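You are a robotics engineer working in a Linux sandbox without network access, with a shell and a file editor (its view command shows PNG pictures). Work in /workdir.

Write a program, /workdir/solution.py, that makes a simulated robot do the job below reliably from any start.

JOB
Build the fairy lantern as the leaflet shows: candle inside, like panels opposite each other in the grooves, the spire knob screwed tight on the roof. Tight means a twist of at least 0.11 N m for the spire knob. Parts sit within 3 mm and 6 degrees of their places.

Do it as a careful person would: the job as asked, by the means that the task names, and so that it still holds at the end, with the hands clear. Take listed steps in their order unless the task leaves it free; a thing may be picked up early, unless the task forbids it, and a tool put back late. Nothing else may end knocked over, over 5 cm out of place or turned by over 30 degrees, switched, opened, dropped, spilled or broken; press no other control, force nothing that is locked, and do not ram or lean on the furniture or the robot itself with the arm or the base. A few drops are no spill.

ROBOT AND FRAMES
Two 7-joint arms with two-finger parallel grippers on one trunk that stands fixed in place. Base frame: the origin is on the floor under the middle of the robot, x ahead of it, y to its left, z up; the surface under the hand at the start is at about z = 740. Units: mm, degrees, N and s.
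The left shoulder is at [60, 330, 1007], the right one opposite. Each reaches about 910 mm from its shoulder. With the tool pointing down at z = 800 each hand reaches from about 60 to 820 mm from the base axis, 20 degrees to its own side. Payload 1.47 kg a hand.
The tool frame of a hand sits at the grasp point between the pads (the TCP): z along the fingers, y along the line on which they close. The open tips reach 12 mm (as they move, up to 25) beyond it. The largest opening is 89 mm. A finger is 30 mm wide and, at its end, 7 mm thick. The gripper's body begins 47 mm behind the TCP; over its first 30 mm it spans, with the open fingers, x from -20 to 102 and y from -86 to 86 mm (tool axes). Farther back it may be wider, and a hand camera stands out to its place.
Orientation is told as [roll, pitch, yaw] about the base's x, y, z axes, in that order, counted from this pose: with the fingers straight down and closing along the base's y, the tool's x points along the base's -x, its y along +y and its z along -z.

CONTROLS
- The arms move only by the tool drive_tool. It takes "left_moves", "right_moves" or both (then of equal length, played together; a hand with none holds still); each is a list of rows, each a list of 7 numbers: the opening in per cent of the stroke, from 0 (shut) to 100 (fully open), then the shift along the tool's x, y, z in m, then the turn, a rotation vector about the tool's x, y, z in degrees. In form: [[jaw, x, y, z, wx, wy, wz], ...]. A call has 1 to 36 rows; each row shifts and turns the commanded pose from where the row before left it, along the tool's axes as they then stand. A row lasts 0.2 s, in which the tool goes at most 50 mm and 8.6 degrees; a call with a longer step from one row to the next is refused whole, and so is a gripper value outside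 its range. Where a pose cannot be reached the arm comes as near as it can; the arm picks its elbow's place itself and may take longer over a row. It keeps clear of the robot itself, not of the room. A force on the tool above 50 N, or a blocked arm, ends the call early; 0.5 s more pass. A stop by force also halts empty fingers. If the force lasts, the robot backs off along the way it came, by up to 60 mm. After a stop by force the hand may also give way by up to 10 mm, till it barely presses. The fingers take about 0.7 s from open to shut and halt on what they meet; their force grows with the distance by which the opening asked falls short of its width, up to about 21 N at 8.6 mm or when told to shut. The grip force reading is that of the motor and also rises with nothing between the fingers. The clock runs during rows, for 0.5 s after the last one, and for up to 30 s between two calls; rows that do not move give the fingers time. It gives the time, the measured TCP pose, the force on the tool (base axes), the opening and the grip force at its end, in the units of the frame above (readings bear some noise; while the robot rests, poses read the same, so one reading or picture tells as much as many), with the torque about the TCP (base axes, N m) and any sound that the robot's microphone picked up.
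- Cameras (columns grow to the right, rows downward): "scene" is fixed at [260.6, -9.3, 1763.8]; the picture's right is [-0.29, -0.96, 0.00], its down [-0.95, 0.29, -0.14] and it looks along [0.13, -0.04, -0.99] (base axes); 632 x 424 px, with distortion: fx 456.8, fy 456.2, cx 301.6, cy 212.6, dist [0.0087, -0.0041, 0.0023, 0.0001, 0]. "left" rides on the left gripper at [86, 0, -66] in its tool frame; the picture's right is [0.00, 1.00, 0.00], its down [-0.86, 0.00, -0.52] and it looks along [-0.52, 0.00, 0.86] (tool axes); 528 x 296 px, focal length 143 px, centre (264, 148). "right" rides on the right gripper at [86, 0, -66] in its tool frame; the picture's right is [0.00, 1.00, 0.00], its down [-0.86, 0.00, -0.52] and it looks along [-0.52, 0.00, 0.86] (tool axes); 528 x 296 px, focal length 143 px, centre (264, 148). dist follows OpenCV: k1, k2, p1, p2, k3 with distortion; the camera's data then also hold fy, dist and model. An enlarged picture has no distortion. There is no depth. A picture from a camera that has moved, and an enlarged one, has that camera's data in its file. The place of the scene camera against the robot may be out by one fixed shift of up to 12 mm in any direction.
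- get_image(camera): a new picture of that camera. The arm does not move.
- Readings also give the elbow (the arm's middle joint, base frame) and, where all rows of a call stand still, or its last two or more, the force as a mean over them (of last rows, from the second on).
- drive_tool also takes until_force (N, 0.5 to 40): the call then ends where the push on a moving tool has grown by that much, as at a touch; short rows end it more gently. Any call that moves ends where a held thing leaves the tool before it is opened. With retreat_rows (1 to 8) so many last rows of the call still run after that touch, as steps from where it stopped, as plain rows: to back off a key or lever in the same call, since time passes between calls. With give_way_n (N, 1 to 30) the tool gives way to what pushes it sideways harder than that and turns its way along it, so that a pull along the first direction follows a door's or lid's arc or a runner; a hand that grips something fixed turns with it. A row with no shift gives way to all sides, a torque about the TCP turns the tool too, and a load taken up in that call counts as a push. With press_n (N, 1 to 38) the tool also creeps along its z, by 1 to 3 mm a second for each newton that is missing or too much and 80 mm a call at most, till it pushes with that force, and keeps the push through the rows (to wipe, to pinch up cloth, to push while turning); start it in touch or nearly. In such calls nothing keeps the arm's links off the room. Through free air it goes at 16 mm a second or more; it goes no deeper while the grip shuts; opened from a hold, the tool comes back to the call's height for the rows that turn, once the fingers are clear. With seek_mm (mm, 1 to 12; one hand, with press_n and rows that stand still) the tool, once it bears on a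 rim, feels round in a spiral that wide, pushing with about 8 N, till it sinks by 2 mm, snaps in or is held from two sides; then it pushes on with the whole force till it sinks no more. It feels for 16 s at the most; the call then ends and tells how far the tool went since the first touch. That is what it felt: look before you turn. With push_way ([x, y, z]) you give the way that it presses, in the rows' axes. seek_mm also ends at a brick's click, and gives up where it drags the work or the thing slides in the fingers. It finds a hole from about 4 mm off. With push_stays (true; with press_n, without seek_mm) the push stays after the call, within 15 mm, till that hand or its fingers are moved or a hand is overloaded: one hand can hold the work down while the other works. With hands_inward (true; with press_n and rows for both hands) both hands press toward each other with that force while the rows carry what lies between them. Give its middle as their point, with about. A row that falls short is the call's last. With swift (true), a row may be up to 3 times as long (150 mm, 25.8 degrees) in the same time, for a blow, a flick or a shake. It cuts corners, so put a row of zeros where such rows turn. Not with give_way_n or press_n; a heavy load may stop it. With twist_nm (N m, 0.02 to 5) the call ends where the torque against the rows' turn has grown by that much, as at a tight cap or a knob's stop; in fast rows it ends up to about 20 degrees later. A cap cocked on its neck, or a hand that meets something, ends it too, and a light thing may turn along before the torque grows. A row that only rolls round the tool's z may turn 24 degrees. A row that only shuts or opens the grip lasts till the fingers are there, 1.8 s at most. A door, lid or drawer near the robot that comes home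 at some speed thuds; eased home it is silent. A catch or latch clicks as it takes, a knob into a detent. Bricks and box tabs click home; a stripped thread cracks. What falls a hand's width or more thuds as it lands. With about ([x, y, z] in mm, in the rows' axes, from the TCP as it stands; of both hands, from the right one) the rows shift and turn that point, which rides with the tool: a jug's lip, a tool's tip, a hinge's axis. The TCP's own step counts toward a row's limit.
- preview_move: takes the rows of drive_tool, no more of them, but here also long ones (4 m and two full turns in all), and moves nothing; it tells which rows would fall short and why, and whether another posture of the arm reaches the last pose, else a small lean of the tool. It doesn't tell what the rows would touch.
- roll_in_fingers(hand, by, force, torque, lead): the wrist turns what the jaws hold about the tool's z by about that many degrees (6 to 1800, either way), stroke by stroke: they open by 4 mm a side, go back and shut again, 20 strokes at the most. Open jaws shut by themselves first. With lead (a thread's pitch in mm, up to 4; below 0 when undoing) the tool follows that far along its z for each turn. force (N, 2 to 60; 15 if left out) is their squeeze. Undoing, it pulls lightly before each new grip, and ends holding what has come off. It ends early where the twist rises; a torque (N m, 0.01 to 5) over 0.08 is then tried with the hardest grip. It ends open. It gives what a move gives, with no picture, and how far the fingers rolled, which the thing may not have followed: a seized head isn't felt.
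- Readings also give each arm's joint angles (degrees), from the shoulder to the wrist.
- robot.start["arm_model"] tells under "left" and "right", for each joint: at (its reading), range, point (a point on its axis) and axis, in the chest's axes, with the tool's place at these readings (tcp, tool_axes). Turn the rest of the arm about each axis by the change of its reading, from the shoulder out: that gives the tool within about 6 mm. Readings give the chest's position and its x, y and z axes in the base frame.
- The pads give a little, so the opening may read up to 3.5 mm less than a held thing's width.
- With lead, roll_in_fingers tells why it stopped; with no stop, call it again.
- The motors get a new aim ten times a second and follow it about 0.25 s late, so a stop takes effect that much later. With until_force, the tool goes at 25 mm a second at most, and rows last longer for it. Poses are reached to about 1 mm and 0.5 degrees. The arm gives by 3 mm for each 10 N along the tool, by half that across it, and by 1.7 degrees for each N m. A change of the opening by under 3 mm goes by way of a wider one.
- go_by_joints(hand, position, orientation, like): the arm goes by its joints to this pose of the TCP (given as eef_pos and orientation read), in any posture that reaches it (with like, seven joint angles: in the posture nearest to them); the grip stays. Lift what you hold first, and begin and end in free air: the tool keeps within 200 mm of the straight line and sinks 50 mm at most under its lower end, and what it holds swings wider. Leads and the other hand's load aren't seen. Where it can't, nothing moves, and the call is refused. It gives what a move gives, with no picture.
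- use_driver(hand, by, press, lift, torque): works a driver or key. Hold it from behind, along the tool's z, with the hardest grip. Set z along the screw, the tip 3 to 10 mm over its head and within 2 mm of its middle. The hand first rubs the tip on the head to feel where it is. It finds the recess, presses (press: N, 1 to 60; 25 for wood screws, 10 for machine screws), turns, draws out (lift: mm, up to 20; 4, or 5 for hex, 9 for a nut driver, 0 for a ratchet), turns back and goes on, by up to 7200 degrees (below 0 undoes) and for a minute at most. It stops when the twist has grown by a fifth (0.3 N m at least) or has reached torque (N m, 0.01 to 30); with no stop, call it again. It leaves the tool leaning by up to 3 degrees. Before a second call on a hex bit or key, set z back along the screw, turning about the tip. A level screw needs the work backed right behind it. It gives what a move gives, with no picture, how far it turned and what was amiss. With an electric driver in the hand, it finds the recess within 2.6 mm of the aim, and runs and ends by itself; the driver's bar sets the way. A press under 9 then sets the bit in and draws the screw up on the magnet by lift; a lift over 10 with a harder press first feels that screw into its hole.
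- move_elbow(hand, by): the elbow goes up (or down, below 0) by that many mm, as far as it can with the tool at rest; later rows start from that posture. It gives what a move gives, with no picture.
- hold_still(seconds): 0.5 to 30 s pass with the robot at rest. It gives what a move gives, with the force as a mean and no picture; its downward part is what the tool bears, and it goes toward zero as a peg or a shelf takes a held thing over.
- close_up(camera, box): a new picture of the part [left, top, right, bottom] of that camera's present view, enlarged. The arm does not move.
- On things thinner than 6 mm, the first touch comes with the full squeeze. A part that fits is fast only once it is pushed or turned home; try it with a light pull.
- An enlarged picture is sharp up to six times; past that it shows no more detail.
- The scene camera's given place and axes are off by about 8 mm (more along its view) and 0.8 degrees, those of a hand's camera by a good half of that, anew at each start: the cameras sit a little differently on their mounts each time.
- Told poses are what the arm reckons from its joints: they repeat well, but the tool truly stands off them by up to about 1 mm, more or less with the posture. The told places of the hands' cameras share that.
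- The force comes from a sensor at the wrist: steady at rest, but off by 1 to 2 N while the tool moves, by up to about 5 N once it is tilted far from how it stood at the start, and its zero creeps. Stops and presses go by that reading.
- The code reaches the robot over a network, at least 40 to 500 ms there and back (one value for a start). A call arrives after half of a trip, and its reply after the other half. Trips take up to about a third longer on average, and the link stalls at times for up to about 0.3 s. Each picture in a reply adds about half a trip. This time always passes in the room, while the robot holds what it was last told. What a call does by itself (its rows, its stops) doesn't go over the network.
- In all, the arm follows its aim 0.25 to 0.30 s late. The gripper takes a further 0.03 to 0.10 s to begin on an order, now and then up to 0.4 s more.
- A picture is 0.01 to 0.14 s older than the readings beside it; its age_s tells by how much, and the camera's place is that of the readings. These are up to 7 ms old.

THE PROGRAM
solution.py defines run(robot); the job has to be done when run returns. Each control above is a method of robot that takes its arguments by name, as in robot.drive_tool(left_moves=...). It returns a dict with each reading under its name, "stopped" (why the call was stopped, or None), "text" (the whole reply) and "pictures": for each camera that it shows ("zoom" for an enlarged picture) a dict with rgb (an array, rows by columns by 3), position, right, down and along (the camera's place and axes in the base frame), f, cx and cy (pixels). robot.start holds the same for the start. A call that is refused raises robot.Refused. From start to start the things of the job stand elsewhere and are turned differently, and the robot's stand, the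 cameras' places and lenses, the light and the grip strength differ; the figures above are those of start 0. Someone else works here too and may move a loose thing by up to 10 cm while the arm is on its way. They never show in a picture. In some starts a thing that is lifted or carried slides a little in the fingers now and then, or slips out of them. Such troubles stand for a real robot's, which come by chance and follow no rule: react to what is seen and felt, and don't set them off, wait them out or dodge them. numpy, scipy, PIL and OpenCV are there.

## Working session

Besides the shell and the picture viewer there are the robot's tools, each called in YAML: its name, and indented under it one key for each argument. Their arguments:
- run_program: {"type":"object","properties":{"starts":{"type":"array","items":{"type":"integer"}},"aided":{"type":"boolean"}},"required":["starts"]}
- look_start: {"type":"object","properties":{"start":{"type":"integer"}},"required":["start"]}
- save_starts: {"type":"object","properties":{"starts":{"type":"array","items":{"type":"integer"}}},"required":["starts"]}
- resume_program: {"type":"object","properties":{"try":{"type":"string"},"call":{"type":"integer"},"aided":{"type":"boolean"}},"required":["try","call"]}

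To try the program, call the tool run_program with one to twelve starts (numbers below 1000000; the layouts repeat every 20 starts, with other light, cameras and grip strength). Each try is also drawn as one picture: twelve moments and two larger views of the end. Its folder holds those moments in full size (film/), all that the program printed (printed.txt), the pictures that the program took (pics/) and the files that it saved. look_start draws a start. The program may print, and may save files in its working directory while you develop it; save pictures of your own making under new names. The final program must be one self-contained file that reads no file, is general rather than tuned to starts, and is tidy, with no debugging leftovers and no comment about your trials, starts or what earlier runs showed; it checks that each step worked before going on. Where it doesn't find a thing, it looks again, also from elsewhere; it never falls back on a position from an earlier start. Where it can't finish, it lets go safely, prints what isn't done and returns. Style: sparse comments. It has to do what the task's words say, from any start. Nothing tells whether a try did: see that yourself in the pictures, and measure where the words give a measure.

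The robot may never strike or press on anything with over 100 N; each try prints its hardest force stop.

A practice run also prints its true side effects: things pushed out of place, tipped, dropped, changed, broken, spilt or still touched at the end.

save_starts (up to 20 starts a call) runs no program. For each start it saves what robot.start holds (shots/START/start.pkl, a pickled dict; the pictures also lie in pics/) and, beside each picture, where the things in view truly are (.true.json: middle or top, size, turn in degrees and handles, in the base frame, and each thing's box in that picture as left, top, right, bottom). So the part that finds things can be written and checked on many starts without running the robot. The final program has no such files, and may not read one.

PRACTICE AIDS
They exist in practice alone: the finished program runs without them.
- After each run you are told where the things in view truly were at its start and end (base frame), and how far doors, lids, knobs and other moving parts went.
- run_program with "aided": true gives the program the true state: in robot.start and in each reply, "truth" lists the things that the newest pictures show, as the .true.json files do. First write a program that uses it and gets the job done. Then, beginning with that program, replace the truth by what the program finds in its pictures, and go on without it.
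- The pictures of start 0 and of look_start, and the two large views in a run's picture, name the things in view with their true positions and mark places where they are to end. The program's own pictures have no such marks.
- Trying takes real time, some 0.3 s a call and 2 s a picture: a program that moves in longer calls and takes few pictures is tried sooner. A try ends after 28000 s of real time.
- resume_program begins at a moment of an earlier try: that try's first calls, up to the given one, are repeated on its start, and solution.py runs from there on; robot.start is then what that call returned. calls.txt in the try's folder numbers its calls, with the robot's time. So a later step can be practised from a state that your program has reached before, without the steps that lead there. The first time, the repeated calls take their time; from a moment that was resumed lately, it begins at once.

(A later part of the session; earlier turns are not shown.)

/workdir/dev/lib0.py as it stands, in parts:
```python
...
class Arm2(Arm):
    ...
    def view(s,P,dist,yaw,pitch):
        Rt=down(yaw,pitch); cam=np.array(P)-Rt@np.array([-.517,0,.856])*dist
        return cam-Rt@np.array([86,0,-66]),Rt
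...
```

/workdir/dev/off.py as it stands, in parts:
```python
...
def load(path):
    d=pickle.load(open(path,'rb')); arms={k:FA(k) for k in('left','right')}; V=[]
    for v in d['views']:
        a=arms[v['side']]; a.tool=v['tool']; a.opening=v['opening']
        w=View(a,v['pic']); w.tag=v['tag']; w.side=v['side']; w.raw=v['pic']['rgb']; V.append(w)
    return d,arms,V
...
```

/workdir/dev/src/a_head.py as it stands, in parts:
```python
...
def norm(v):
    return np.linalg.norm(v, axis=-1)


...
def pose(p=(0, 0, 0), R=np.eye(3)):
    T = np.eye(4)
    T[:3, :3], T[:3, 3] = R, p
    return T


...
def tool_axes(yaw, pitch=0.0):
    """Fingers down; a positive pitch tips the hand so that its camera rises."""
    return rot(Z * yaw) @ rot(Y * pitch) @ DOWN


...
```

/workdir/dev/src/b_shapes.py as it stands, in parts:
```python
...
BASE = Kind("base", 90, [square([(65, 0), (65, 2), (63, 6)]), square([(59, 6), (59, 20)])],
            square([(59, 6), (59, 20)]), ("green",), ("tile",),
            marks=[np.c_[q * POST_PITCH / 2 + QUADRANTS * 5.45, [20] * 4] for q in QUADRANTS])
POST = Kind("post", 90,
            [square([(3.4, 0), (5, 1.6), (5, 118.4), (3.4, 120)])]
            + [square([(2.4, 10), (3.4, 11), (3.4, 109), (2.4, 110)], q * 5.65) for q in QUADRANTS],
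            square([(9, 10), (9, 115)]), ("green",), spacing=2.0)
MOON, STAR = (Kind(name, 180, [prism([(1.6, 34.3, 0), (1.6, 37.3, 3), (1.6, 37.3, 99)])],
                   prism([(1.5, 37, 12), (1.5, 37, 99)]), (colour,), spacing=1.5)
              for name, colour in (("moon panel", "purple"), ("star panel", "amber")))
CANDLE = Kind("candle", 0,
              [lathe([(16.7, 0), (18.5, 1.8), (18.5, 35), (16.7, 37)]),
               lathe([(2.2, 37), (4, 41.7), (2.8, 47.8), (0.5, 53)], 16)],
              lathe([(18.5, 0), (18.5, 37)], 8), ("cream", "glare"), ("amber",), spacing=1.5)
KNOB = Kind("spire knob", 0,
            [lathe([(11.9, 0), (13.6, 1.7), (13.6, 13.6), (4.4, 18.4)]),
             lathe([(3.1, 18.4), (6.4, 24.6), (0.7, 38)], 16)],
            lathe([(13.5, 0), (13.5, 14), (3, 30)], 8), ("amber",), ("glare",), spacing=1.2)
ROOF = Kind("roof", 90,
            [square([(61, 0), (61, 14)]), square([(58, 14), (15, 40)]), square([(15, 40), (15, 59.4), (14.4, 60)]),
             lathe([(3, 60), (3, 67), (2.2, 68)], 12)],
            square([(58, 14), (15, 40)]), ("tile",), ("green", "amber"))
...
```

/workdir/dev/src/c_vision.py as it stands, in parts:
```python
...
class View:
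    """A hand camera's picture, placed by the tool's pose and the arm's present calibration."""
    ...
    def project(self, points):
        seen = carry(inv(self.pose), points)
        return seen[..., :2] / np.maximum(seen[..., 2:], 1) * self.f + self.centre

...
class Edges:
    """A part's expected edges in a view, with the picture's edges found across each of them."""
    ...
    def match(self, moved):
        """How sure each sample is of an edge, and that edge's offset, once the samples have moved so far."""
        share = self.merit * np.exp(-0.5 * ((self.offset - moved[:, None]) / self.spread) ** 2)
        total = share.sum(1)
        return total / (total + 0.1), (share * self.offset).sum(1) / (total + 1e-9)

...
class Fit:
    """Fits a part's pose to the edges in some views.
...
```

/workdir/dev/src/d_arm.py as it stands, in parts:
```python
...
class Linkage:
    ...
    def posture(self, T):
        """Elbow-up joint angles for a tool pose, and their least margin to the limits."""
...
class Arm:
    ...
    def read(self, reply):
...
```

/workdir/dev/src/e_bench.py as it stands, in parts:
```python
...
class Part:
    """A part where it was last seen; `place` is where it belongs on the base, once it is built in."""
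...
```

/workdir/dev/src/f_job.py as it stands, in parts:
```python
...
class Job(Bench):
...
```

```bash
cd /workdir; cut -c1-250 runs/010_start0/log.txt
```

```text
[  2     4] swing left tcp [ 429.4  620.4 1090.1] yaw -180 tip [-0.2  0.1] w 88.8 F [-0.3  0.1  0. ] Mz -0.01 J [-29  -1  -9  98   0  83 -38] 
[  4     8] swing right tcp [ 519.8 -340.3 1090. ] yaw 180 tip [0.  0.1] w 88.8 F [-0.4  0.  -0.2] Mz 0.0 J [  6  -3  -7 100   0  83  -1] 
[ 17    33]    fit base views [2, 5] sc 0.15 [16 15] seen 1372 moved [  2.6  -8.4   2.1  -1.2  -1.  -12.9] [438.9  -5.4 760.1] lean 1.6 yaw 22.1 | est-true [-6.1  9.6 -0.9] tilt 0 yaw -90.0
[ 30    64]    fit base views [6, 7, 8, 9, 10, 11] sc 0.79 [77 87 73 75 78 87] seen 4001 moved [-0.6 -0.9 -0.2 -0.   0.  -0.2] [445.1 -14.9 760.8] lean 0.0 yaw -0.2 | est-true [ 0.1  0.1 -0.2] tilt 0 yaw -90.0
[ 30    64]    fit base views [6, 7, 8, 9, 10, 11, 3, 4, 5] sc 0.78 [78 87 74 75 77 87  0 75 74] seen 5038 moved [ 0.   0.1 -0.1  0.   0.   0.2] [445.1 -14.9 760.7] lean 0.0 yaw -0.0 | est-true [ 0.1  0.1 -0.3] tilt 0 yaw -90.0
[ 30    64] calibrate right [-1.4 -0.3 -3. ] [0.2 0.3 0.2] bal [1.0299999713897705, 1.0, 0.9599999785423279] 
[ 43    96]    fit base views [12, 13, 14, 15, 16, 17] sc 0.79 [78 86 72 73 78 86] seen 3985 moved [ 0.1  0.7  0.8  0.  -0.  -0.1] [445.2 -14.1 761.5] lean 0.0 yaw -0.2 | est-true [0.2 0.9 0.5] tilt 0 yaw -90.0
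[ 43    96]    fit base views [12, 13, 14, 15, 16, 17, 0, 1, 2] sc 0.77 [77 86 73 73 77 86  0 74 70] seen 4900 moved [-0.   0.   0.   0.   0.   0.2] [445.2 -14.1 761.5] lean 0.0 yaw -0.0 | est-true [0.2 0.9 0.5] tilt 0 yaw -90.0
[ 43    96] calibrate left [ 2.2 -1.  -0.3] [-0.2 -0.1 -0.4] bal [1.0399999618530273, 1.0, 0.9599999785423279] 
[ 43    96] take_stock 
      base [445.2 -14.1 761.5] lean 0
      roof [ 531.5 -205.3  783.7] lean 0
      post [540.  145.9 813.7] lean 0
      post [470.1 145.9 813.7] lean 0
      post [330.1 146.4 814. ] lean 0
      post [401.1 150.1 811.5] lean 1
      moon panel [326.6 247.9 804.3] lean 2
      moon panel [536.9 247.7 804.5] lean 3
      star panel [466.9 247.3 797.9] lean 4
      star panel [396.  246.6 798.5] lean 5
      spire knob [ 475.3 -333.2  769.1] lean 3
      candle [ 288.5 -199.1  775.3] lean 1 cpu 16.8
[ 43    96] plan candle cost 11.4 left at [ 288.5 -199.1  775.3] pitch 0 -> [ 0.  0. 14.] 
[ 47   121]    fit candle views [18, 19] sc 0.82 [83 85] seen 336 moved [ 0.8  0.8  2.1  0.8 -0.1  0. ] [ 289.3 -198.2  777.4] lean 0.1 yaw 0.0 | est-true [0.3 0.8 0.4] tilt 0 yaw -52.0
[ 47   121] plan candle cost 10.0 left at [ 289.3 -198.2  777.4] pitch 0 -> [ 0.  0. 14.] 
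[ 49   127]    fit candle views [18, 19, 20] sc 0.84 [83 85 86] seen 502 moved [ 0.1 -0.   0.2 -0.   0.  -0. ] [ 289.4 -198.3  777.6] lean 0.0 yaw -0.0 | est-true [0.4 0.7 0.6] tilt 0 yaw -52.0
[ 55   137] pick left tcp [ 289.5 -198.7  817. ] yaw -120 tip [ 0.3 -0.1] w 36.8 F [ 0.   0.  -0.4] Mz -0.02 J [ 32  38  41 100 -30  54 146] 
[ 57   143]    fit candle views [21] sc 0.60 [64] seen 161 moved [-0.1 -0.  -0.  -0.   0.   0. ] [444.8 -14.2 810.5] lean 0.2 yaw -119.9 | est-true [ 0.8 -0.2 -0.5] tilt 1 yaw -172.0
[ 57   143]    fit candle views [21] sc 0.60 [65] seen 161 moved [-0.6 -0.   0.2 -0.   1.   0. ] [444.6 -13.8 810.2] lean 1.1 yaw -119.9 | est-true [ 0.6  0.2 -0.8] tilt 1 yaw -172.0
[ 57   143]    fit base views [21] sc 0.82 [84] seen 468 moved [ 0.6  0.1 -0.1  0.  -0.  -0. ] [445.8 -14.  761.4] lean 0.0 yaw -0.0 | est-true [0.8 1.  0.4] tilt 0 yaw -90.0
[ 61   149]    drive 3 {'until_force': 5} STOPPED left tcp [445.8 -15.  801.6] yaw 120 tip [-0.1  0.1] w 36.8 F [-0.3  0.1  0.8] Mz 0.0 J [-12  40  59 114 -44  52  11]
[ 61   149] put dz -0.6 left tcp [445.8 -15.  801.6] yaw 120 tip [-0.1  0.1] w 36.8 F [-0.3  0.1  0.8] Mz 0.0 J [-12  40  59 114 -44  52  11] 
[ 67   157]    fit base views [22, 23] sc 0.83 [86 82] seen 1321 moved [ 0.2  0.4  0.1 -0.  -0.   0.1] [445.9 -13.6 761.5] lean 0.0 yaw 0.1 | est-true [0.9 1.4 0.5] tilt 0 yaw -90.0
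[ 67   157]    fit candle views [22, 23] sc 0.84 [88 88] seen 222 moved [ 0.  -0.4  0.4  0.5  0.2 -0. ] [446.  -14.  792.5] lean 0.6 yaw 0.1 | est-true [1.  1.  1.5] tilt 0 yaw -172.0
[ 67   157] inspect ok 
[ 67   157] plan post cost -0.5 left at [540.  145.9 813.7] pitch 0 -> [ 42.5 -42.5  10. ] 
[ 71   164]    fit post views [24, 25] sc 0.85 [86 87] seen 390 moved [0.5 0.3 0.  0.2 0.2 1.6] [540.5 146.1 813.8] lean 0.1 yaw 0.0 | est-true [0.5 1.1 0.8] tilt 0 yaw -90.0
[ 71   164] plan post cost -0.8 left at [540.5 146.1 813.8] pitch 0 -> [ 42.5 -42.5  10. ] 
[ 72   168] tuck_elbow elbow [ 226.   425.1 1235. ] left tcp [540.3 146.9 921.4] yaw 90 tip [0.  0.3] w 37.5 F [-0.3 -0.1  0.1] Mz -0.01 J [-45  37  80 109 -39  69 -42] 
[ 73   168]    fit post views [24, 25, 26] sc 0.86 [86 87 86] seen 558 moved [-0.1  0.  -0.1 -0.  -0.  -0.3] [540.4 146.2 813.6] lean 0.1 yaw -0.3 | est-true [0.4 1.2 0.6] tilt 0 yaw -90.0
[ 79   178] pick left tcp [540.5 146.  881.4] yaw 89 tip [0.  0.2] w 18.4 F [-0.3  0.  -0.2] Mz 0.0 J [-43  39  75 111 -43  64 -41] 
[ 81   186]    fit post views [27] sc 0.63 [70] seen 113 moved [ 0. -0.  0. -0.  0. -0.] [488.1 -55.1 843.2] lean 0.2 yaw 179.5 | est-true [0.1 0.9 0.2] tilt 0 yaw 90.0
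[ 81   186]    fit post views [27] sc 0.65 [72] seen 118 moved [-0.5 -0.   0.6 -0.   0.6 -0. ] [488.1 -55.4 842.6] lean 0.4 yaw 179.5 | est-true [ 0.1  0.6 -0.4] tilt 0 yaw 90.0
[ 81   186]    fit base views [27] sc 0.77 [79] seen 615 moved [-0.3 -0.3 -0.1  0.  -0.  -0.1] [445.6 -13.9 761.4] lean 0.0 yaw -0.1 | est-true [0.6 1.1 0.4] tilt 0 yaw -90.0
[ 84   190]    drive 4 {'until_force': 5} STOPPED left tcp [488.6 -57.6 859.8] yaw -90 tip [0.2 0.2] w 17.9 F [ 0.  -0.5  0.2] Mz -0.01 J [  9  34  40  98 -25  58 148]
[ 84   190] put dz 0.3 left tcp [488.6 -57.6 859.8] yaw -90 tip [0.2 0.2] w 17.9 F [ 0.  -0.5  0.2] Mz -0.01 J [  9  34  40  98 -25  58 148] 
[ 90   203]    fit base views [28, 29] sc 0.78 [80 78] seen 1222 moved [-0.1 -0.2  0.1  0.   0.   0.1] [445.5 -14.  761.5] lean 0.0 yaw 0.0 | est-true [0.5 1.  0.5] tilt 0 yaw -90.0
[ 90   203]    fit post views [28, 29] sc 0.75 [75 77] seen 402 moved [-0.1 -0.2  0.3 -0.   0.1  0.4] [487.9 -56.8 821.8] lean 0.1 yaw 0.5 | est-true [-0.1  0.2  0.8] tilt 0 yaw 90.0
[ 90   203] inspect ok 
[ 90   203] plan post cost 1.2 left at [470.1 145.9 813.7] pitch 0 -> [-42.5 -42.5  10. ] 
[ 91   207] tuck_elbow elbow [ 206.1  438.1 1243.2] left tcp [456.6  94.4 979. ] yaw 75 tip [ 0.1 -0. ] w 88.3 F [-0.2 -0.2  0.1] Mz -0.01 J [-53  38 101 115 -39  77 -44] 
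[ 94   211]    fit post views [30, 31] sc 0.84 [86 86] seen 389 moved [ 0.4  0.   0.3  0.3 -0.   0.4] [470.6 145.9 814. ] lean 0.2 yaw 0.0 | est-true [0.6 0.9 1. ] tilt 0 yaw -90.0
[ 94   211] plan post cost 0.8 left at [470.6 145.9 814. ] pitch 0 -> [-42.5 -42.5  10. ] 
[ 97   216]    fit post views [30, 31, 32] sc 0.86 [86 87 87] seen 557 moved [-0.1  0.1 -0.3  0.  -0.  -0.3] [470.4 146.  813.7] lean 0.2 yaw -0.3 | est-true [0.4 1.  0.7] tilt 0 yaw -90.0
[103   226] pick left tcp [469.9 146.  881.8] yaw 90 tip [ 0.5 -0. ] w 18.4 F [-0.3  0.3 -0.1] Mz 0.0 J [-51  12  78 128 -16  50 -54] 
[105   232]    fit post views [33] sc 0.63 [69] seen 117 moved [ 0.  -0.   0.1 -0.   0.  -0. ] [402.8 -56.  842.6] lean 0.2 yaw 89.9 | est-true [-0.2  1.   0.6] tilt 0 yaw 0.0
[105   232]    fit post views [33] sc 0.68 [74] seen 117 moved [ 0.1 -0.   3.2 -0.  -0.9 -0. ] [402.4 -56.1 839.4] lean 1.1 yaw 89.9 | est-true [-0.6  0.9 -2.6] tilt 0 yaw 0.0
[105   232]    fit base views [33] sc 0.76 [77] seen 576 moved [-0.3 -0.1 -0.3 -0.  -0.  -0.1] [445.2 -14.2 761.2] lean 0.0 yaw -0.1 | est-true [0.2 0.8 0.2] tilt 0 yaw -90.0
[109   237]    drive 4 {'until_force': 5} STOPPED left tcp [403.3 -56.9 867.4] yaw -180 tip [-0.1  0.3] w 17.9 F [-0.1  0.1  0.1] Mz -0.01 J [-81 -26 124 113  27  55  29]
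[111   239]    fit post views [34] sc 0.56 [61] seen 117 moved [-0.  -0.   0.   0.  -0.1 -0. ] [403.3 -56.6 843.3] lean 0.2 yaw 90.0 | est-true [0.3 0.4 0.3] tilt 2 yaw 0.0
[111   239]    fit post views [34] sc 0.67 [74] seen 118 moved [ 0.1 -0.   3.2  0.  -2.3 -0. ] [402.3 -56.6 840.2] lean 2.3 yaw 90.0 | est-true [-0.7  0.4 -2.8] tilt 2 yaw 0.0
[111   239]    fit base views [34] sc 0.76 [78] seen 576 moved [-0.4 -0.1 -0.2 -0.  -0.   0.1] [444.9 -14.3 761.1] lean 0.0 yaw -0.0 | est-true [-0.1  0.7  0.1] tilt 0 yaw -90.0
[115   244]    drive 4 {'until_force': 5}  left tcp [401.4 -57.4 859.3] yaw 180 tip [-0.1 -1.6] w 17.9 F [-0.7  0.7  3. ] Mz 0.0 J [-79 -27 123 115  27  52  30]
[115   244] put dz -3.1 left tcp [401.4 -57.4 859.3] yaw 180 tip [-0.1 -1.6] w 17.9 F [-0.7  0.7  3. ] Mz 0.0 J [-79 -27 123 115  27  52  30] 
[121   253]    fit base views [35, 36] sc 0.68 [71 65] seen 1068 moved [ 0.1  0.1 -0.1  0.  -0.  -0.1] [445.  -14.2 760.9] lean 0.0 yaw -0.1 | est-true [-0.   0.8 -0.1] tilt 0 yaw -90.0
[121   253]    fit post views [35, 36] sc 0.78 [80 79] seen 399 moved [-0.1 -0.5  0.2 -0.1  0.2 -0. ] [402.3 -57.2 821.2] lean 0.2 yaw -0.1 | est-true [0.3 0.8 0.2] tilt 0 yaw 0.0
[121   253] inspect ok 
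[121   253] plan post cost 2.3 right at [401.1 150.1 811.5] pitch 0 -> [-42.5  42.5  10. ] 
[126   266]    fit post views [37, 38] sc 0.84 [87 84] seen 398 moved [  2.7  -4.3   1.3  -0.3   0.9 -44.3] [400.  145.2 812.8] lean 0.1 yaw -89.7 | est-true [-0.   0.2 -0.2] tilt 0 yaw -90.0
[126   266] plan post cost 1.6 left at [400.  145.2 812.8] pitch 0 -> [-42.5  42.5  10. ] 
[130   278]    fit post views [37, 38, 39] sc 0.84 [86 84 85] seen 564 moved [-0.1 -0.   0.3 -0.  -0.  -0.4] [400.  145.3 813.1] lean 0.1 yaw -90.2 | est-true [-0.   0.3  0.1] tilt 0 yaw -90.0
[136   288] pick left tcp [400.1 145.4 882. ] yaw 90 tip [-0.4 -0.1] w 17.9 F [ 0.2 -0.2 -0.1] Mz -0.01 J [-10 -11  38 142  10  47 -69] 
[138   294]    fit post views [40] sc 0.58 [63] seen 114 moved [-0.1 -0.  -0.1 -0.  -0.  -0. ] [402.9  28.8 844.1] lean 0.2 yaw 0.0 | est-true [0.9 0.8 0.1] tilt 0 yaw 0.0
[138   294]    fit post views [40] sc 0.65 [71] seen 116 moved [-0.3 -0.   2.1  0.  -1.1 -0. ] [402.2  28.8 841.9] lean 1.0 yaw -0.0 | est-true [ 0.2  0.8 -2.1] tilt 0 yaw 0.0
[138   294]    fit base views [40] sc 0.70 [72] seen 486 moved [ 0.5  0.2 -0.   0.  -0.   0.1] [445.4 -14.  760.9] lean 0.0 yaw 0.0 | est-true [ 0.4  1.  -0.1] tilt 0 yaw -90.0
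[142   299]    drive 4 {'until_force': 5} STOPPED left tcp [403.1  28.7 859.5] yaw -180 tip [ 0.  -0.4] w 17.9 F [0.2 0.1 1.2] Mz 0.0 J [-24  15  67 128 -19  47  56]
[142   299] put dz -0.0 left tcp [403.1  28.7 859.5] yaw -180 tip [ 0.  -0.4] w 17.9 F [0.2 0.1 1.2] Mz 0.0 J [-24  15  67 128 -19  47  56] 
[148   308]    fit base views [41, 42] sc 0.73 [81 67] seen 920 moved [-0.9  0.3 -0.3 -0.   0.   0. ] [444.5 -13.7 760.6] lean 0.0 yaw 0.0 | est-true [-0.5  1.3 -0.4] tilt 0 yaw -90.0
[148   308]    fit post views [41, 42] sc 0.73 [77 72] seen 405 moved [ 0.2  0.6  1.   0.  -0.1  0.9] [402.2  29.3 821.6] lean 0.1 yaw 1.0 | est-true [0.2 1.3 0.6] tilt 0 yaw 0.0
[148   308] inspect ok 
[148   308] plan post cost 2.6 right at [330.1 146.4 814. ] pitch 0 -> [42.5 42.5 10. ] 
[150   316] tuck_elbow elbow [  44.   447.9 1280. ] left tcp [ 428.8  620.2 1090.5] yaw -180 tip [0. 0.] w 88.8 F [0.1 0.1 0.1] Mz 0.0 J [-124   24  102   98  -23   88  -20] 
[154   323]    fit post views [43, 44] sc 0.85 [87 86] seen 385 moved [ 0.1 -1.2 -1.  -0.5 -0.3  1.5] [330.2 145.2 813.1] lean 0.2 yaw -0.1 | est-true [0.2 0.2 0.1] tilt 0 yaw -90.0
[154   323] plan post cost 1.7 right at [330.2 145.2 813.1] pitch 0 -> [42.5 42.5 10. ] 
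[156   327]    fit post views [43, 44, 45] sc 0.85 [87 86 86] seen 553 moved [-0.   0.  -0.   0.  -0.   0.1] [330.2 145.2 813. ] lean 0.2 yaw -0.0 | est-true [0.2 0.2 0. ] tilt 0 yaw -90.0
[162   337] pick right tcp [330.4 145.1 880.3] yaw 180 tip [0.1 0.2] w 18.4 F [ 0.   0.  -0.3] Mz 0.0 J [-89 -23 146 106  16  56  50] 
[164   342]    fit post views [46] sc 0.67 [74] seen 114 moved [-0. -0. -0.  0. -0. -0.] [487.2  28.4 841.5] lean 0.2 yaw -90.1 | est-true [ 0.2  0.4 -0.5] tilt 0 yaw -180.0
[164   342]    fit post views [46] sc 0.67 [74] seen 114 moved [-0.9 -0.   0.6  0.   0.3 -0. ] [487.2  29.1 840.9] lean 0.4 yaw -90.1 | est-true [ 0.2  1.1 -1.1] tilt 0 yaw -180.0
[164   342]    fit base views [46] sc 0.75 [77] seen 439 moved [ 0.9 -1.1  0.  -0.  -0.  -0.1] [445.4 -14.8 760.6] lean 0.0 yaw -0.0 | est-true [ 0.4  0.2 -0.4] tilt 0 yaw -90.0
[168   348]    drive 4 {'until_force': 5} STOPPED right tcp [488.5  26.8 866.7] yaw 90 tip [ 0.6 -0.4] w 17.9 F [-0.1  0.3  0.5] Mz 0.01 J [-99 -31 131 104  28  57 111]
[170   349]    fit post views [47] sc 0.68 [75] seen 112 moved [-0. -0. -0. -0.  0. -0.] [488.2  27.5 842.5] lean 0.5 yaw -90.1 | est-true [0.2 0.5 0.5] tilt 0 yaw 180.0
[170   349]    fit post views [47] sc 0.69 [76] seen 118 moved [-0.9 -0.   0.4 -0.   0.7 -0. ] [488.2  28.1 842.1] lean 0.6 yaw -90.1 | est-true [0.2 1.1 0.1] tilt 0 yaw 180.0
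[170   349]    fit base views [47] sc 0.73 [75] seen 444 moved [-0.2 -0.1 -0.  -0.  -0.   0. ] [445.2 -14.9 760.5] lean 0.0 yaw -0.0 | est-true [ 0.2  0.1 -0.5] tilt 0 yaw -90.0
[174   355]    drive 4 {'until_force': 5} STOPPED right tcp [487.9  27.1 858.1] yaw 90 tip [ 0.2 -0.3] w 17.9 F [0.2 0.7 0.1] Mz 0.0 J [-98 -33 131 104  29  56 111]
[174   355] put dz 0.2 right tcp [487.9  27.1 858.1] yaw 90 tip [ 0.2 -0.3] w 17.9 F [0.2 0.7 0.1] Mz 0.0 J [-98 -33 131 104  29  56 111] 
[180   368]    fit base views [48, 49] sc 0.81 [82 82] seen 866 moved [-0.1 -0.  -0.2 -0.   0.   0.1] [445.2 -15.  760.4] lean 0.0 yaw 0.1 | est-true [ 0.2  0.  -0.6] tilt 0 yaw -90.0
[180   368]    fit post views [48, 49] sc 0.76 [75 81] seen 400 moved [ 0.6  0.2  0.6 -0.   0.1  0. ] [488.2  27.7 821. ] lean 0.1 yaw 0.1 | est-true [ 0.2 -0.3 -0. ] tilt 0 yaw 180.0
[180   368] inspect ok 
[180   368] plan moon panel cost 2.4 left at [536.9 247.7 804.5] pitch 0 -> [-42.5   0.   20. ] 
[185   383]    fit moon panel views [50, 51] sc 0.85 [86 89] seen 315 moved [ 0.7  0.3  0.2  0.1 -0.5  0.2] [537.6 248.  804.7] lean 3.6 yaw 0.0 | est-true [0.6 1.  1.7] tilt 4 yaw -90.0
[185   383] plan moon panel cost 1.8 left at [537.6 248.  804.7] pitch 0 -> [-42.5   0.   20. ] 
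[187   387]    fit moon panel views [50, 51, 52] sc 0.85 [84 89 86] seen 499 moved [-0.2  0.1 -0.3 -0.  -0.1  0.1] [537.4 248.1 804.5] lean 3.7 yaw 0.1 | est-true [0.4 1.1 1.5] tilt 4 yaw -90.0
[193   397] pick left tcp [532.2 247.5 878.7] yaw 90 tip [ 0.2 -3.3] w 3.2 F [-0.1  0.  -0.3] Mz -0.01 J [-55  15  67 125 -21  47 -65] 
[195   401]    fit moon panel views [53] sc 0.78 [84] seen 161 moved [ 0.   0.   0.  -0.1  0.  -0. ] [402.8 -15.7 941.7] lean 0.3 yaw 0.2 | est-true [-0.2  0.3  0.7] tilt 0 yaw -90.0
[195   401]    fit moon panel views [53] sc 0.78 [84] seen 163 moved [ 0.6  0.   0.  -0.1 -0.1 -0. ] [402.8 -16.2 941.7] lean 0.3 yaw 0.2 | est-true [-0.2 -0.2  0.7] tilt 0 yaw -90.0
[195   401]    fit base views [53] sc 0.64 [66] seen 412 moved [ 0.2  0.9 -0.  -0.   0.  -0. ] [445.3 -14.  760.3] lean 0.0 yaw 0.0 | est-true [ 0.3  1.  -0.7] tilt 0 yaw -90.0
[199   411]    drive 24 {'until_force': 5} STOPPED left tcp [403.1 -13.2 866.2] yaw 90 tip [ 0.4 -0.4] w 3.2 F [-0.9 -0.1  1.2] Mz -0.03 J [-68 -30 107 120  34  56 -69]
[199   411] put dz 1.1 left tcp [403.1 -13.2 866.2] yaw 90 tip [ 0.4 -0.4] w 3.2 F [-0.9 -0.1  1.2] Mz -0.03 J [-68 -30 107 120  34  56 -69] 
[205   422]    fit base views [54, 55] sc 0.68 [70 68] seen 621 moved [-1.4 -0.1  0.3  0.   0.   0. ] [443.9 -14.1 760.6] lean 0.0 yaw 0.0 | est-true [-1.1  0.9 -0.4] tilt 0 yaw -90.0
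[205   422]    fit moon panel views [54, 55] sc 0.71 [72 76] seen 201 moved [ 1.5  0.5  0.6 -0.1  0.  -0.1] [402.9 -13.7 820.7] lean 0.1 yaw -0.0 | est-true [-0.1  0.3  0.7] tilt 0 yaw -90.0
[205   422] inspect ok 
[205   422] plan moon panel cost 14.4 right at [326.6 247.9 804.3] pitch 0 -> [42.5  0.  20. ] 
[211   443] swing right tcp [ 276.6  234.8 1050.1] yaw 15 tip [-0.1 -0. ] w 88.8 F [ 0.5 -0.7  0.1] Mz 0.0 J [  70   28   -2   66    1   86 -126] 
[213   445]    fit moon panel views [56, 57] sc 0.86 [89 88] seen 324 moved [ 0.7 -0.9 -1.1  0.1 -1.6  0.4] [327.3 247.  803.3] lean 3.7 yaw 0.1 | est-true [0.3 0.  0.3] tilt 4 yaw -90.0
[213   445] plan moon panel cost 14.5 right at [327.3 247.  803.3] pitch 0 -> [42.5  0.  20. ] 
[216   452] swing right tcp [ 320.1  247.2 1049.7] yaw -90 tip [ 0.  -3.8] w 22.8 F [ 0.3 -0.4 -0.3] Mz 0.01 J [ 69  34  -3  57  -2  88 -24] 
[218   454]    fit moon panel views [56, 57, 58] sc 0.87 [89 88 88] seen 498 moved [-0.   0.   0.  -0.  -0.1  0.1] [327.3 247.  803.3] lean 3.8 yaw 0.2 | est-true [0.3 0.  0.3] tilt 4 yaw -90.0
[224   464] pick right tcp [322.6 247.3 877.5] yaw -90 tip [-0.3 -3.7] w 3.2 F [ 0.1 -0.1 -0.4] Mz 0.0 J [ 65  36   2  82  -5  61 -21] 
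[226   468]    fit moon panel views [59] sc 0.77 [84] seen 129 moved [ 0.  -0.1  0.   0.   0.  -0. ] [486.4 -13.7 943.1] lean 0.2 yaw 0.0 | est-true [0.4 0.3 0.1] tilt 0 yaw -90.0
[226   468]    fit moon panel views [59] sc 0.77 [84] seen 129 moved [-0.  -0.1 -0.1  0.   0.2 -0. ] [486.4 -13.6 943.2] lean 0.1 yaw 0.0 | est-true [0.4 0.4 0.2] tilt 0 yaw -90.0
[226   468]    fit base views [59] sc 0.62 [64] seen 363 moved [-3.6 -0.3 -0.   0.   0.   0. ] [440.3 -14.4 760.6] lean 0.0 yaw 0.1 | est-true [-4.7  0.6 -0.4] tilt 0 yaw -90.0
[230   477]    drive 24 {'until_force': 5} STOPPED right tcp [482.3 -14.7 882.9] yaw -90 tip [0.3 0.2] w 3.2 F [ 0.2 -0.9 -0.1] Mz 0.0 J [ 45  16  -9 111   4  53 -56]
[232   481]    fit moon panel views [60] sc 0.77 [84] seen 130 moved [ 0. -0. -0. -0.  0. -0.] [482.3 -14.8 943.4] lean 0.2 yaw 0.1 | est-true [0.3 0.2 0.4] tilt 0 yaw -90.0
[232   481]    fit moon panel views [60] sc 0.78 [85] seen 130 moved [ 0.1 -0.  -0.2  0.   0.1 -0. ] [482.3 -14.6 943.5] lean 0.3 yaw 0.1 | est-true [0.3 0.4 0.5] tilt 0 yaw -90.0
[232   481]    fit base views [60] sc 0.59 [61] seen 357 moved [ 0.1 -0.6 -0.   0.  -0.  -0.2] [440.4 -15.1 760.5] lean 0.0 yaw -0.2 | est-true [-4.6 -0.1 -0.5] tilt 0 yaw -90.0
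[236   490]    drive 24 {'until_force': 5} STOPPED right tcp [483.3 -14.6 880.4] yaw -90 tip [0.2 0.2] w 3.2 F [ 0.7  0.5 -1. ] Mz 0.0 J [ 43  16  -7 111   3  53 -55]
[238   493]    fit moon panel views [61] sc 0.78 [85] seen 130 moved [ 0. -0. -0. -0.  0. -0.] [482.9 -15.3 942.5] lean 0.2 yaw -0.5 | est-true [-0.1 -0.3 -0.5] tilt 0 yaw -91.0
[238   493]    fit moon panel views [61] sc 0.78 [85] seen 131 moved [ 0.1 -0.  -0.2 -0.   0.2 -0. ] [482.9 -15.1 942.7] lean 0.3 yaw -0.5 | est-true [-0.1 -0.1 -0.3] tilt 0 yaw -91.0
[238   493]    fit base views [61] sc 0.64 [66] seen 360 moved [-0.2  0.2 -0.   0.  -0.   0.1] [440.2 -14.9 760.5] lean 0.0 yaw -0.0 | est-true [-4.8  0.1 -0.5] tilt 0 yaw -90.0
[242   503]    drive 24 {'until_force': 5} STOPPED right tcp [484.  -14.1 878.2] yaw -90 tip [-0.1 -0.3] w 3.2 F [ 1.   0.1 -0.9] Mz 0.01 J [ 41  17  -5 111   2  52 -54]
[243   506] TROUBLE in put : a moon panel does not go into its place
[245   508]    fit moon panel views [62] sc 0.78 [85] seen 130 moved [ 0. -0. -0. -0.  0. -0.] [482.2 -15.2 943.2] lean 0.2 yaw -0.0 | est-true [ 0.2 -0.2  0.2] tilt 0 yaw -90.0
[245   508]    fit moon panel views [62] sc 0.78 [85] seen 131 moved [ 0.2 -0.  -0.2 -0.   0.1 -0. ] [482.2 -14.9 943.4] lean 0.3 yaw -0.0 | est-true [0.2 0.1 0.4] tilt 0 yaw -90.0
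[245   508]    fit base views [62] sc 0.63 [65] seen 360 moved [-0.3  0.2 -0.   0.  -0.  -0.2] [439.9 -14.7 760.4] lean 0.0 yaw -0.2 | est-true [-5.1  0.3 -0.6] tilt 0 yaw -90.0
[249   517]    drive 24 {'until_force': 5} STOPPED right tcp [483.2 -14.2 877.2] yaw -91 tip [-0.1 -0.4] w 3.2 F [ 0.9 -0.6 -0.9] Mz 0.0 J [ 40  16  -3 112   1  52 -53]
[251   520]    fit moon panel views [63] sc 0.78 [85] seen 130 moved [ 0.  0. -0.  0.  0. -0.] [483.6 -14.8 942.9] lean 0.3 yaw -0.5 | est-true [-0.4  0.2 -0.1] tilt 0 yaw -91.0
[251   520]    fit moon panel views [63] sc 0.78 [85] seen 130 moved [ 0.2 -0.  -0.2  0.   0.1 -0. ] [483.6 -14.6 943.1] lean 0.3 yaw -0.5 | est-true [-0.4  0.4  0.1] tilt 0 yaw -91.0
[251   520]    fit base views [63] sc 0.62 [64] seen 363 moved [ 0.3  0.  -0.   0.   0.  -0.1] [440.1 -14.7 760.4] lean 0.0 yaw -0.4 | est-true [-4.9  0.3 -0.6] tilt 0 yaw -90.0
[255   530]    drive 24 {'until_force': 5} STOPPED right tcp [483.3 -14.5 876.6] yaw -90 tip [-0.  -0.3] w 3.2 F [ 0.5 -0.1 -0.9] Mz 0.0 J [ 38  16  -1 112   0  52 -53]
[257   533]    fit moon panel views [64] sc 0.78 [85] seen 133 moved [ 0. -0.  0. -0.  0.  0.] [482.3 -15.5 943.4] lean 0.3 yaw -0.4 | est-true [0.3 0.5 0.4] tilt 0 yaw -91.0
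[257   533]    fit moon panel views [64] sc 0.78 [85] seen 135 moved [ 0.  -0.  -0.1 -0.   0.2  0. ] [482.3 -15.4 943.5] lean 0.3 yaw -0.4 | est-true [0.3 0.6 0.5] tilt 0 yaw -91.0
[257   533]    fit base views [64] sc 0.63 [65] seen 362 moved [ 0.   0.  -0.   0.  -0.   0.2] [440.2 -14.7 760.4] lean 0.0 yaw -0.2 | est-true [-4.8  0.3 -0.6] tilt 0 yaw -90.0
[261   542]    drive 24 {'until_force': 5} STOPPED right tcp [484.  -14.1 876.9] yaw -90 tip [ 0.  -0.3] w 3.2 F [ 0.  -0.5  0.6] Mz 0.0 J [ 36  17   0 111   0  52 -53]
[262   546] TROUBLE in put : a moon panel does not go into its place
[264   548]    fit moon panel views [65] sc 0.78 [84] seen 140 moved [ 0. -0. -0. -0.  0. -0.] [482.5 -15.2 942.8] lean 0.2 yaw -0.4 | est-true [ 0.5 -0.2 -0.2] tilt 0 yaw -91.0
[264   548]    fit moon panel views [65] sc 0.78 [84] seen 141 moved [ 0.1 -0.  -0.1 -0.   0.1 -0. ] [482.5 -15.  942.9] lean 0.3 yaw -0.4 | est-true [ 0.5  0.  -0.1] tilt 0 yaw -91.0
[264   548]    fit base views [65] sc 0.64 [66] seen 360 moved [ 0.2  0.2 -0.   0.  -0.   0. ] [440.4 -14.5 760.4] lean 0.0 yaw -0.1 | est-true [-4.6  0.5 -0.6] tilt 0 yaw -90.0
[268   557]    drive 24 {'until_force': 5} STOPPED right tcp [484.5 -14.1 876.1] yaw -90 tip [-0.1 -0.1] w 3.2 F [ 0.4  0.1 -0.5] Mz 0.0 J [ 35  17   2 111  -1  52 -52]
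[270   561]    fit moon panel views [66] sc 0.78 [85] seen 139 moved [ 0. -0.  0. -0.  0.  0.] [483.7 -14.6 941.5] lean 0.2 yaw -0.3 | est-true [-0.3  0.4 -0.5] tilt 0 yaw -90.0
[270   561]    fit moon panel views [66] sc 0.78 [85] seen 140 moved [ 0.1 -0.  -0.1 -0.   0.1  0. ] [483.7 -14.4 941.6] lean 0.1 yaw -0.3 | est-true [-0.3  0.6 -0.4] tilt 0 yaw -90.0
[270   561]    fit base views [66] sc 0.63 [65] seen 363 moved [-0.1 -0.3 -0.   0.  -0.  -0. ] [440.2 -14.8 760.3] lean 0.0 yaw -0.2 | est-true [-4.8  0.2 -0.7] tilt 0 yaw -90.0
[274   570]    drive 24 {'until_force': 5} STOPPED right tcp [483.5 -14.5 875.1] yaw -90 tip [0.4 0.1] w 3.2 F [ 0.9 -0.7 -0.2] Mz 0.0 J [ 34  17   3 112  -1  52 -53]
[276   574]    fit moon panel views [67] sc 0.77 [84] seen 143 moved [ 0. -0.  0. -0.  0.  0.] [483.3 -13.4 942.5] lean 0.4 yaw 0.2 | est-true [0.3 0.6 0.5] tilt 0 yaw -90.0
[276   574]    fit moon panel views [67] sc 0.77 [83] seen 145 moved [ 0.3 -0.  -0.2 -0.   0.2 -0. ] [483.3 -13.  942.7] lean 0.6 yaw 0.2 | est-true [0.3 1.  0.7] tilt 0 yaw -90.0
[276   574]    fit base views [67] sc 0.62 [64] seen 363 moved [ 0.2  0.3 -0.   0.  -0.   0.4] [440.4 -14.5 760.3] lean 0.0 yaw 0.2 | est-true [-4.6  0.5 -0.7] tilt 0 yaw -90.0
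[280   583]    drive 24 {'until_force': 5} STOPPED right tcp [482.9 -14.  875. ] yaw -90 tip [0.4 0.2] w 3.2 F [ 0.4 -0.5 -0.3] Mz 0.0 J [ 32  17   5 112  -1  52 -53]
[281   587] TROUBLE in put : a moon panel does not go into its place
[283   588]    fit moon panel views [68] sc 0.78 [84] seen 150 moved [ 0. -0. -0. -0.  0. -0.] [482.6 -13.4 942.2] lean 0.3 yaw 0.2 | est-true [-0.4 -0.4  0.2] tilt 0 yaw -90.0
[283   588]    fit moon panel views [68] sc 0.78 [85] seen 150 moved [ 0.2 -0.  -0.2 -0.   0.1 -0. ] [482.6 -13.2 942.4] lean 0.2 yaw 0.2 | est-true [-0.4 -0.2  0.4] tilt 0 yaw -90.0
[283   588]    fit base views [68] sc 0.58 [60] seen 355 moved [-0.4 -0.4 -0.1  0.  -0.  -0.3] [440.  -14.9 760.2] lean 0.0 yaw -0.1 | est-true [-5.   0.1 -0.8] tilt 0 yaw -90.0
[286   597]    drive 24 {'until_force': 5} STOPPED right tcp [483.  -14.1 873.5] yaw -90 tip [0.4 0.1] w 3.2 F [0.1 0.  0.3] Mz 0.0 J [ 31  17   6 112  -2  51 -52]
[288   600]    fit moon panel views [69] sc 0.78 [84] seen 150 moved [ 0. -0. -0. -0.  0.  0.] [482.9 -13.9 941.7] lean 0.2 yaw -0.3 | est-true [-0.1  0.1 -0.3] tilt 0 yaw -90.0
[288   600]    fit moon panel views [69] sc 0.78 [84] seen 150 moved [ 0.1 -0.  -0.1 -0.   0.1  0. ] [482.9 -13.8 941.8] lean 0.2 yaw -0.3 | est-true [-0.1  0.2 -0.2] tilt 0 yaw -90.0
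[288   600]    fit base views [69] sc 0.59 [61] seen 363 moved [ 0.5  0.2 -0.   0.  -0.   0.1] [440.5 -14.7 760.2] lean 0.0 yaw -0.0 | est-true [-4.5  0.3 -0.8] tilt 0 yaw -90.0
[292   610]    drive 24 {'until_force': 5} STOPPED right tcp [483.6 -12.7 865.6] yaw -90 tip [ 0.4 -0.3] w 3.2 F [0.1 2.  1.5] Mz 0.0 J [ 30  18   7 112  -3  50 -51]
[292   610] put dz 1.0 right tcp [483.6 -12.7 865.6] yaw -90 tip [ 0.4 -0.3] w 3.2 F [0.1 2.  1.5] Mz 0.0 J [ 30  18   7 112  -3  50 -51] 
[298   618]    fit base views [70, 71] sc 0.57 [60 56] seen 691 moved [ 4.4 -0.1 -0.1  0.  -0.   0. ] [444.9 -14.8 760.1] lean 0.0 yaw -0.0 | est-true [-0.1  0.2 -0.9] tilt 0 yaw -90.0
[298   618]    fit moon panel views [70, 71] sc 0.21 [ 8 45] seen 159 moved [ 1.5 -0.  -1.8  0.5  2.7  0.5] [488.8 -14.9 817.8] lean 2.7 yaw 0.5 | est-true [-9.2 -6.9 39.8] tilt 57 yaw -85.0
[298   618] TROUBLE in inspect : a moon panel is not in its place
[302   626]    fit moon panel views [72, 73] sc 0.40 [61 20] seen 210 moved [-3.7 -5.  -1.9 -1.5 -1.3 -3.5] [491.6  -8.9 801.1] lean 2.0 yaw 6.5 | est-true [-6.4 -0.9 23.1] tilt 57 yaw -85.0
[302   626]    fit moon panel views [72, 73] sc 0.34 [45 19] seen 223 moved [4.  5.2 0.4 0.9 0.9 2.5] [472.1  -1.9 803.4] lean 1.2 yaw -37.5 | est-true [-25.9   6.1  25.4] tilt 57 yaw -85.0
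[302   626]    fit moon panel views [72, 73] sc 0.30 [56  1] seen 204 moved [-2.1  0.3  0.2  0.2  0.3 -5.9] [515.7  27.3 803.2] lean 0.3 yaw -85.9 | est-true [17.7 35.3 25.2] tilt 57 yaw -85.0
[316   657]    fit moon panel views [76, 79] sc 0.40 [43 39] seen 281 moved [ 1.6  2.3  1.5  3.   1.1 -4.6] [463.9 -11.9 804.6] lean 3.2 yaw 5.4 | est-true [-34.1  -3.9  26.6] tilt 57 yaw -85.0
[316   657]    fit moon panel views [75, 76, 79] sc 0.22 [ 0 28 16] seen 143 moved [ 2.7 -7.1 -0.   0.7 -0.9 -5.5] [498.5  25.7 803. ] lean 1.1 yaw -95.5 | est-true [ 0.5 33.7 25. ] tilt 57 yaw -85.0
[316   657]    fit moon panel views [74] sc 0.38 [42] seen 115 moved [-3.2  0.5 -0.1  0.2 -0.3 -2.9] [667.4 430.3 802.9] lean 0.4 yaw -32.9 | est-true [169.4 438.3  24.9] tilt 57 yaw -85.0
[316   657] TROUBLE in find_again : a moon panel is nowhere to be seen
[330   688] take_stock 
      base [444.9 -14.8 760.1] lean 0
      roof [ 531.5 -205.3  783.7] lean 0
      post [487.3 -57.3 820.1] lean 0
      post [402.4 -57.3 820.1] lean 0
      post [487.4  27.6 820.1] lean 0
      post [402.4  27.6 820.1] lean 0
      moon panel [402.4 -14.8 819.6] lean 0
      star panel [466.9 247.3 797.9] lean 4
      star panel [396.  246.6 798.5] lean 5
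      spire knob [ 475.3 -333.2  769.1] lean 3
      candle [444.9 -14.8 790.6] lean 0 
```

View /workdir/runs/010_start0/film.png

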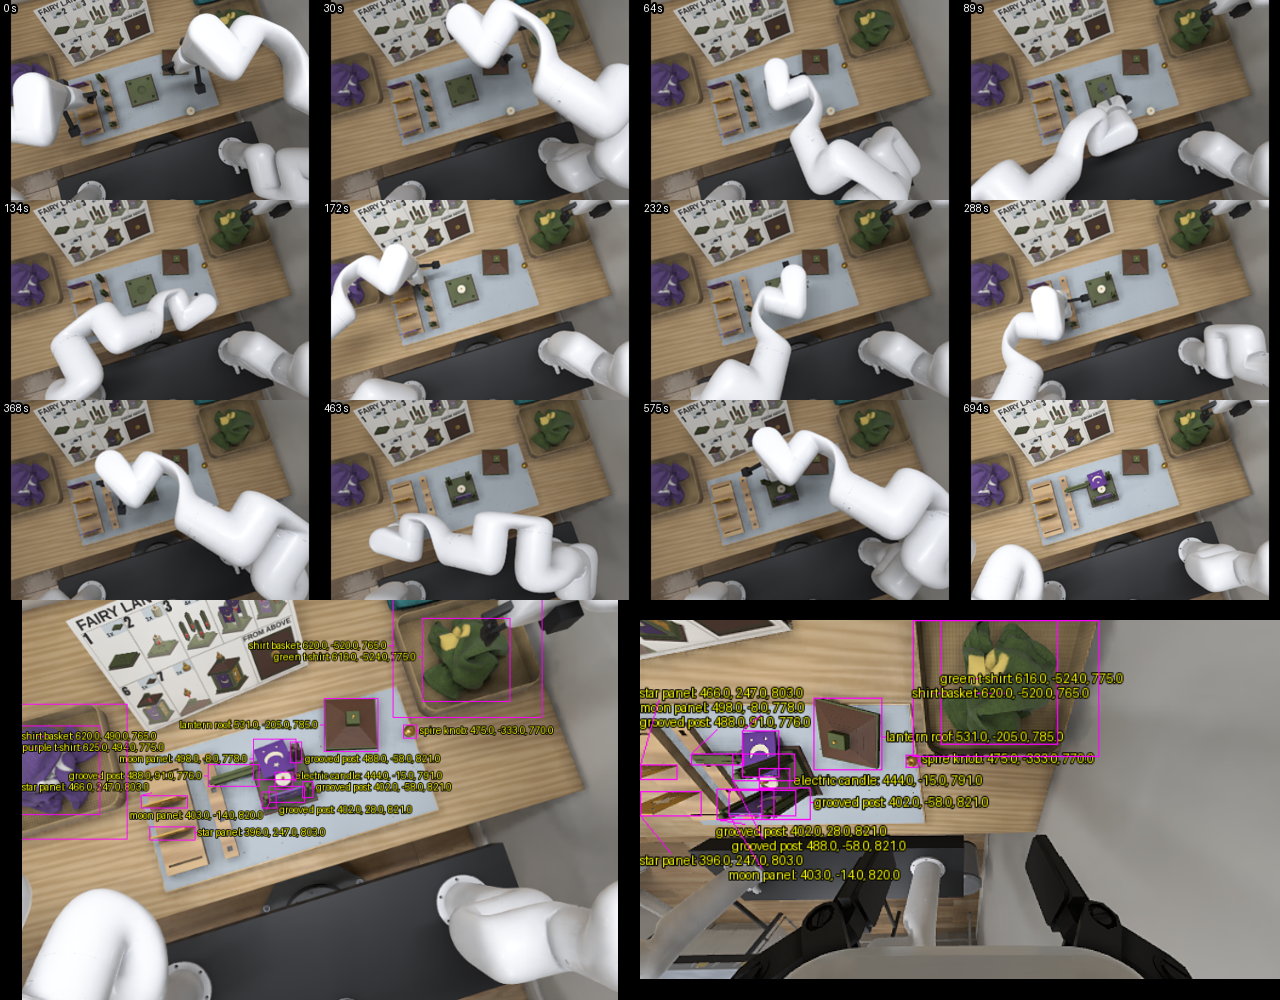

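```bash
cd /workdir; cat > dev/off2.py <<'EOF'
"""offline helpers for job runs"""
import pickle,sys,time,json,glob
for f in ('a_head','b_shapes','c_vision','d_arm','e_bench','f_job'):
    exec(compile(open(f'/workdir/dev/src/{f}.py').read(),f,'exec'))
np.set_printoptions(precision=1,suppress=True,linewidth=170)
BYNAME={k.name:k for k in (BASE,POST,MOON,STAR,CANDLE,KNOB,ROOF)}
class FA: pass
def views(run):
    V=[]
    for i,v in enumerate(pickle.load(open(f'/workdir/runs/{run}/views.pkl','rb'))):
        a=FA(); a.side=v['side']; a.tool=v['tool']; a.opening=v['opening']; a.mount=v['mount']; a.balance=v['balance']; a.hold=v['hold']
        pic=dict(v['pic']); pic['rgb']=cv2.imdecode(pic['png'],1)
        w=View(a,pic); w.tag=v['tag']; w.raw=pic['rgb']; w.truth=v['truth'] or []; w.idx=i
        w.parts=[(BYNAME[n],T,placed,held) for n,T,placed,held in v['parts']]; V.append(w)
    return V
def truth_of(view,kind,near):
    c=[t for t in view.truth if kind.name.split()[0] in t['name'] and 'centre' in t]
    return min(c,key=lambda t:norm(np.array(t['centre'])-near)) if c else None
def overlay(view,items,s=2,crop=True,others=(),sunk=0):
    im=cv2.resize(view.raw,None,fx=s,fy=s,interpolation=cv2.INTER_CUBIC); P=[]
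    for kind,T in items:
        e=Edges(kind,T,view,0.6,[o for o in others if o[1] is not T],sunk); sure,_=e.match(np.zeros(len(e.point)))
        for p,o,q in zip((view.project(e.point)+.5)*s-.5,e.outer,sure):
            c=((0,255,255) if o else (60,120,255)) if q>.5 else ((255,0,0) if o else (255,0,255))
            cv2.circle(im,(int(round(p[0]*16)),int(round(p[1]*16))),10,c,-1,cv2.LINE_AA,4); P.append(p)
    if crop and P:
        P=np.array(P); a=np.maximum(P.min(0)-25,0).astype(int); b=(P.max(0)+25).astype(int); im=im[a[1]:b[1],a[0]:b[0]]
    return im
def sheet(ims,out='/tmp/m1.png',width=1600):
    rows=[[]];x=0
    for i in ims:
        if x+i.shape[1]>width and rows[-1]: rows.append([]);x=0
        rows[-1].append(i);x+=i.shape[1]+2
    H=sum(max(i.shape[0] for i in r)+2 for r in rows); W=max(sum(i.shape[1]+2 for i in r) for r in rows)
    M=np.zeros((H,W,3),np.uint8);y=0
    for r in rows:
        x=0
        for i in r: M[y:y+i.shape[0],x:x+i.shape[1]]=i; x+=i.shape[1]+2
        y+=max(i.shape[0] for i in r)+2
    cv2.imwrite(out,M[...,::-1])
class FakeRobot:
    def __init__(s,n=0): s.start=pickle.load(open(f'/workdir/shots/{n}/start.pkl','rb'))
EOF
cat > /tmp/t.py <<'EOF'
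exec(open('/workdir/dev/off2.py').read())
V=views('010_start0')
ims=[]
for i in (53,59):
    v=V[i]; O=[(k,T) for k,T,p,h in v.parts if k is not BASE]; B=v.parts[0][1]
    for sp in (1.0,1.5,3):
        f=Fit(BASE,B,[v],[3,3,.5,.01,.01,3],others=O,spread=sp); print(i,sp,f.score,f.pose[:3,3])
    ims.append(overlay(v,[(BASE,f.pose)],others=O,s=2.5))
    ims.append(overlay(v,[(k,T) for k,T,p,h in v.parts if p or h],others=O+[(BASE,B)],s=2.5))
sheet(ims)
J=Job(FakeRobot()); J.base=Part(BASE,V[56].parts[0][1]); J.parts=[Part(k,T) for k,T,p,h in V[56].parts]
L=J.arms[0]
print(L.linkage.limits)
for p in [(327,247,845),(327,247,915),(330,145,850),(330,145,920),(260,247,850),(260,247,980)]:
    for yaw in (90,-90):
        print(p,yaw,L.linkage.posture(pose(p,tool_axes(yaw))))
EOF
python3 /tmp/t.py
```

```text
53 1.0 0.6433757896428299 [445.3 -14.  750.3]
53 1.5 0.6425416479580494 [445.3 -14.  750.3]
53 3 0.6437647725867888 [445.3 -14.  750.3]
59 1.0 0.5999521010415558 [445.  -14.4 750.6]
59 1.5 0.5984391540738921 [445.  -14.4 750.6]
59 3 0.6162305176884474 [440.3 -14.4 750.6]
[[-175.  175.]
 [-116.  118.]
 [-175.  175.]
 [  23.  181.]
 [-175.  175.]
 [ -95.  178.]
 [-175.  175.]]
(327, 247, 845) 90 (array([ 17.2, -26.6,   0. , 164.2,  -0. ,  42.4, -72.8]), np.float64(16.756896311158812))
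(327, 247, 845) -90 (array([ 17.2, -26.6,   0. , 164.2,  -0. ,  42.4, 107.2]), np.float64(16.778945025703678))
(327, 247, 915) 90 (array([ 17.2, -35.7,   0. , 157.4,  -0. ,  58.4, -72.8]), np.float64(23.615480800934506))
(327, 247, 915) -90 (array([ 17.2, -35.7,   0. , 157.4,  -0. ,  58.3, 107.2]), np.float64(23.63479258941382))
(330, 145, 850) 90 (array([ 34.4, -16.5,   0. , 155.2,   0. ,  41.3, -55.6]), np.float64(25.788062369681455))
(330, 145, 850) -90 (array([ 34.4, -16.5,   0. , 155.2,   0. ,  41.3, 124.4]), np.float64(25.809677534314602))
(330, 145, 920) 90 (array([ 34.4, -24.9,   0. , 149. ,   0. ,  55.8, -55.6]), np.float64(31.956908038070907))
(330, 145, 920) -90 (array([ 34.4, -24.9,   0. , 149. ,   0. ,  55.8, 124.4]), np.float64(31.976789856537778))
(260, 247, 850) 90 (array([ 22.5, -46.7,   0. , 174.6,  -0. ,  52.1, -67.5]), np.float64(6.382587049919806))
(260, 247, 850) -90 (array([ 22.5, -46.6,   0. , 174.6,  -0. ,  52. , 112.5]), np.float64(6.402468877704251))
(260, 247, 980) 90 (array([ 22.5, -55.2,   0. , 156.4,  -0. ,  78.8, -67.5]), np.float64(24.55872420010519))
(260, 247, 980) -90 (array([ 22.5, -55.2,   0. , 156.4,  -0. ,  78.8, 112.5]), np.float64(24.572538565324777))
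```

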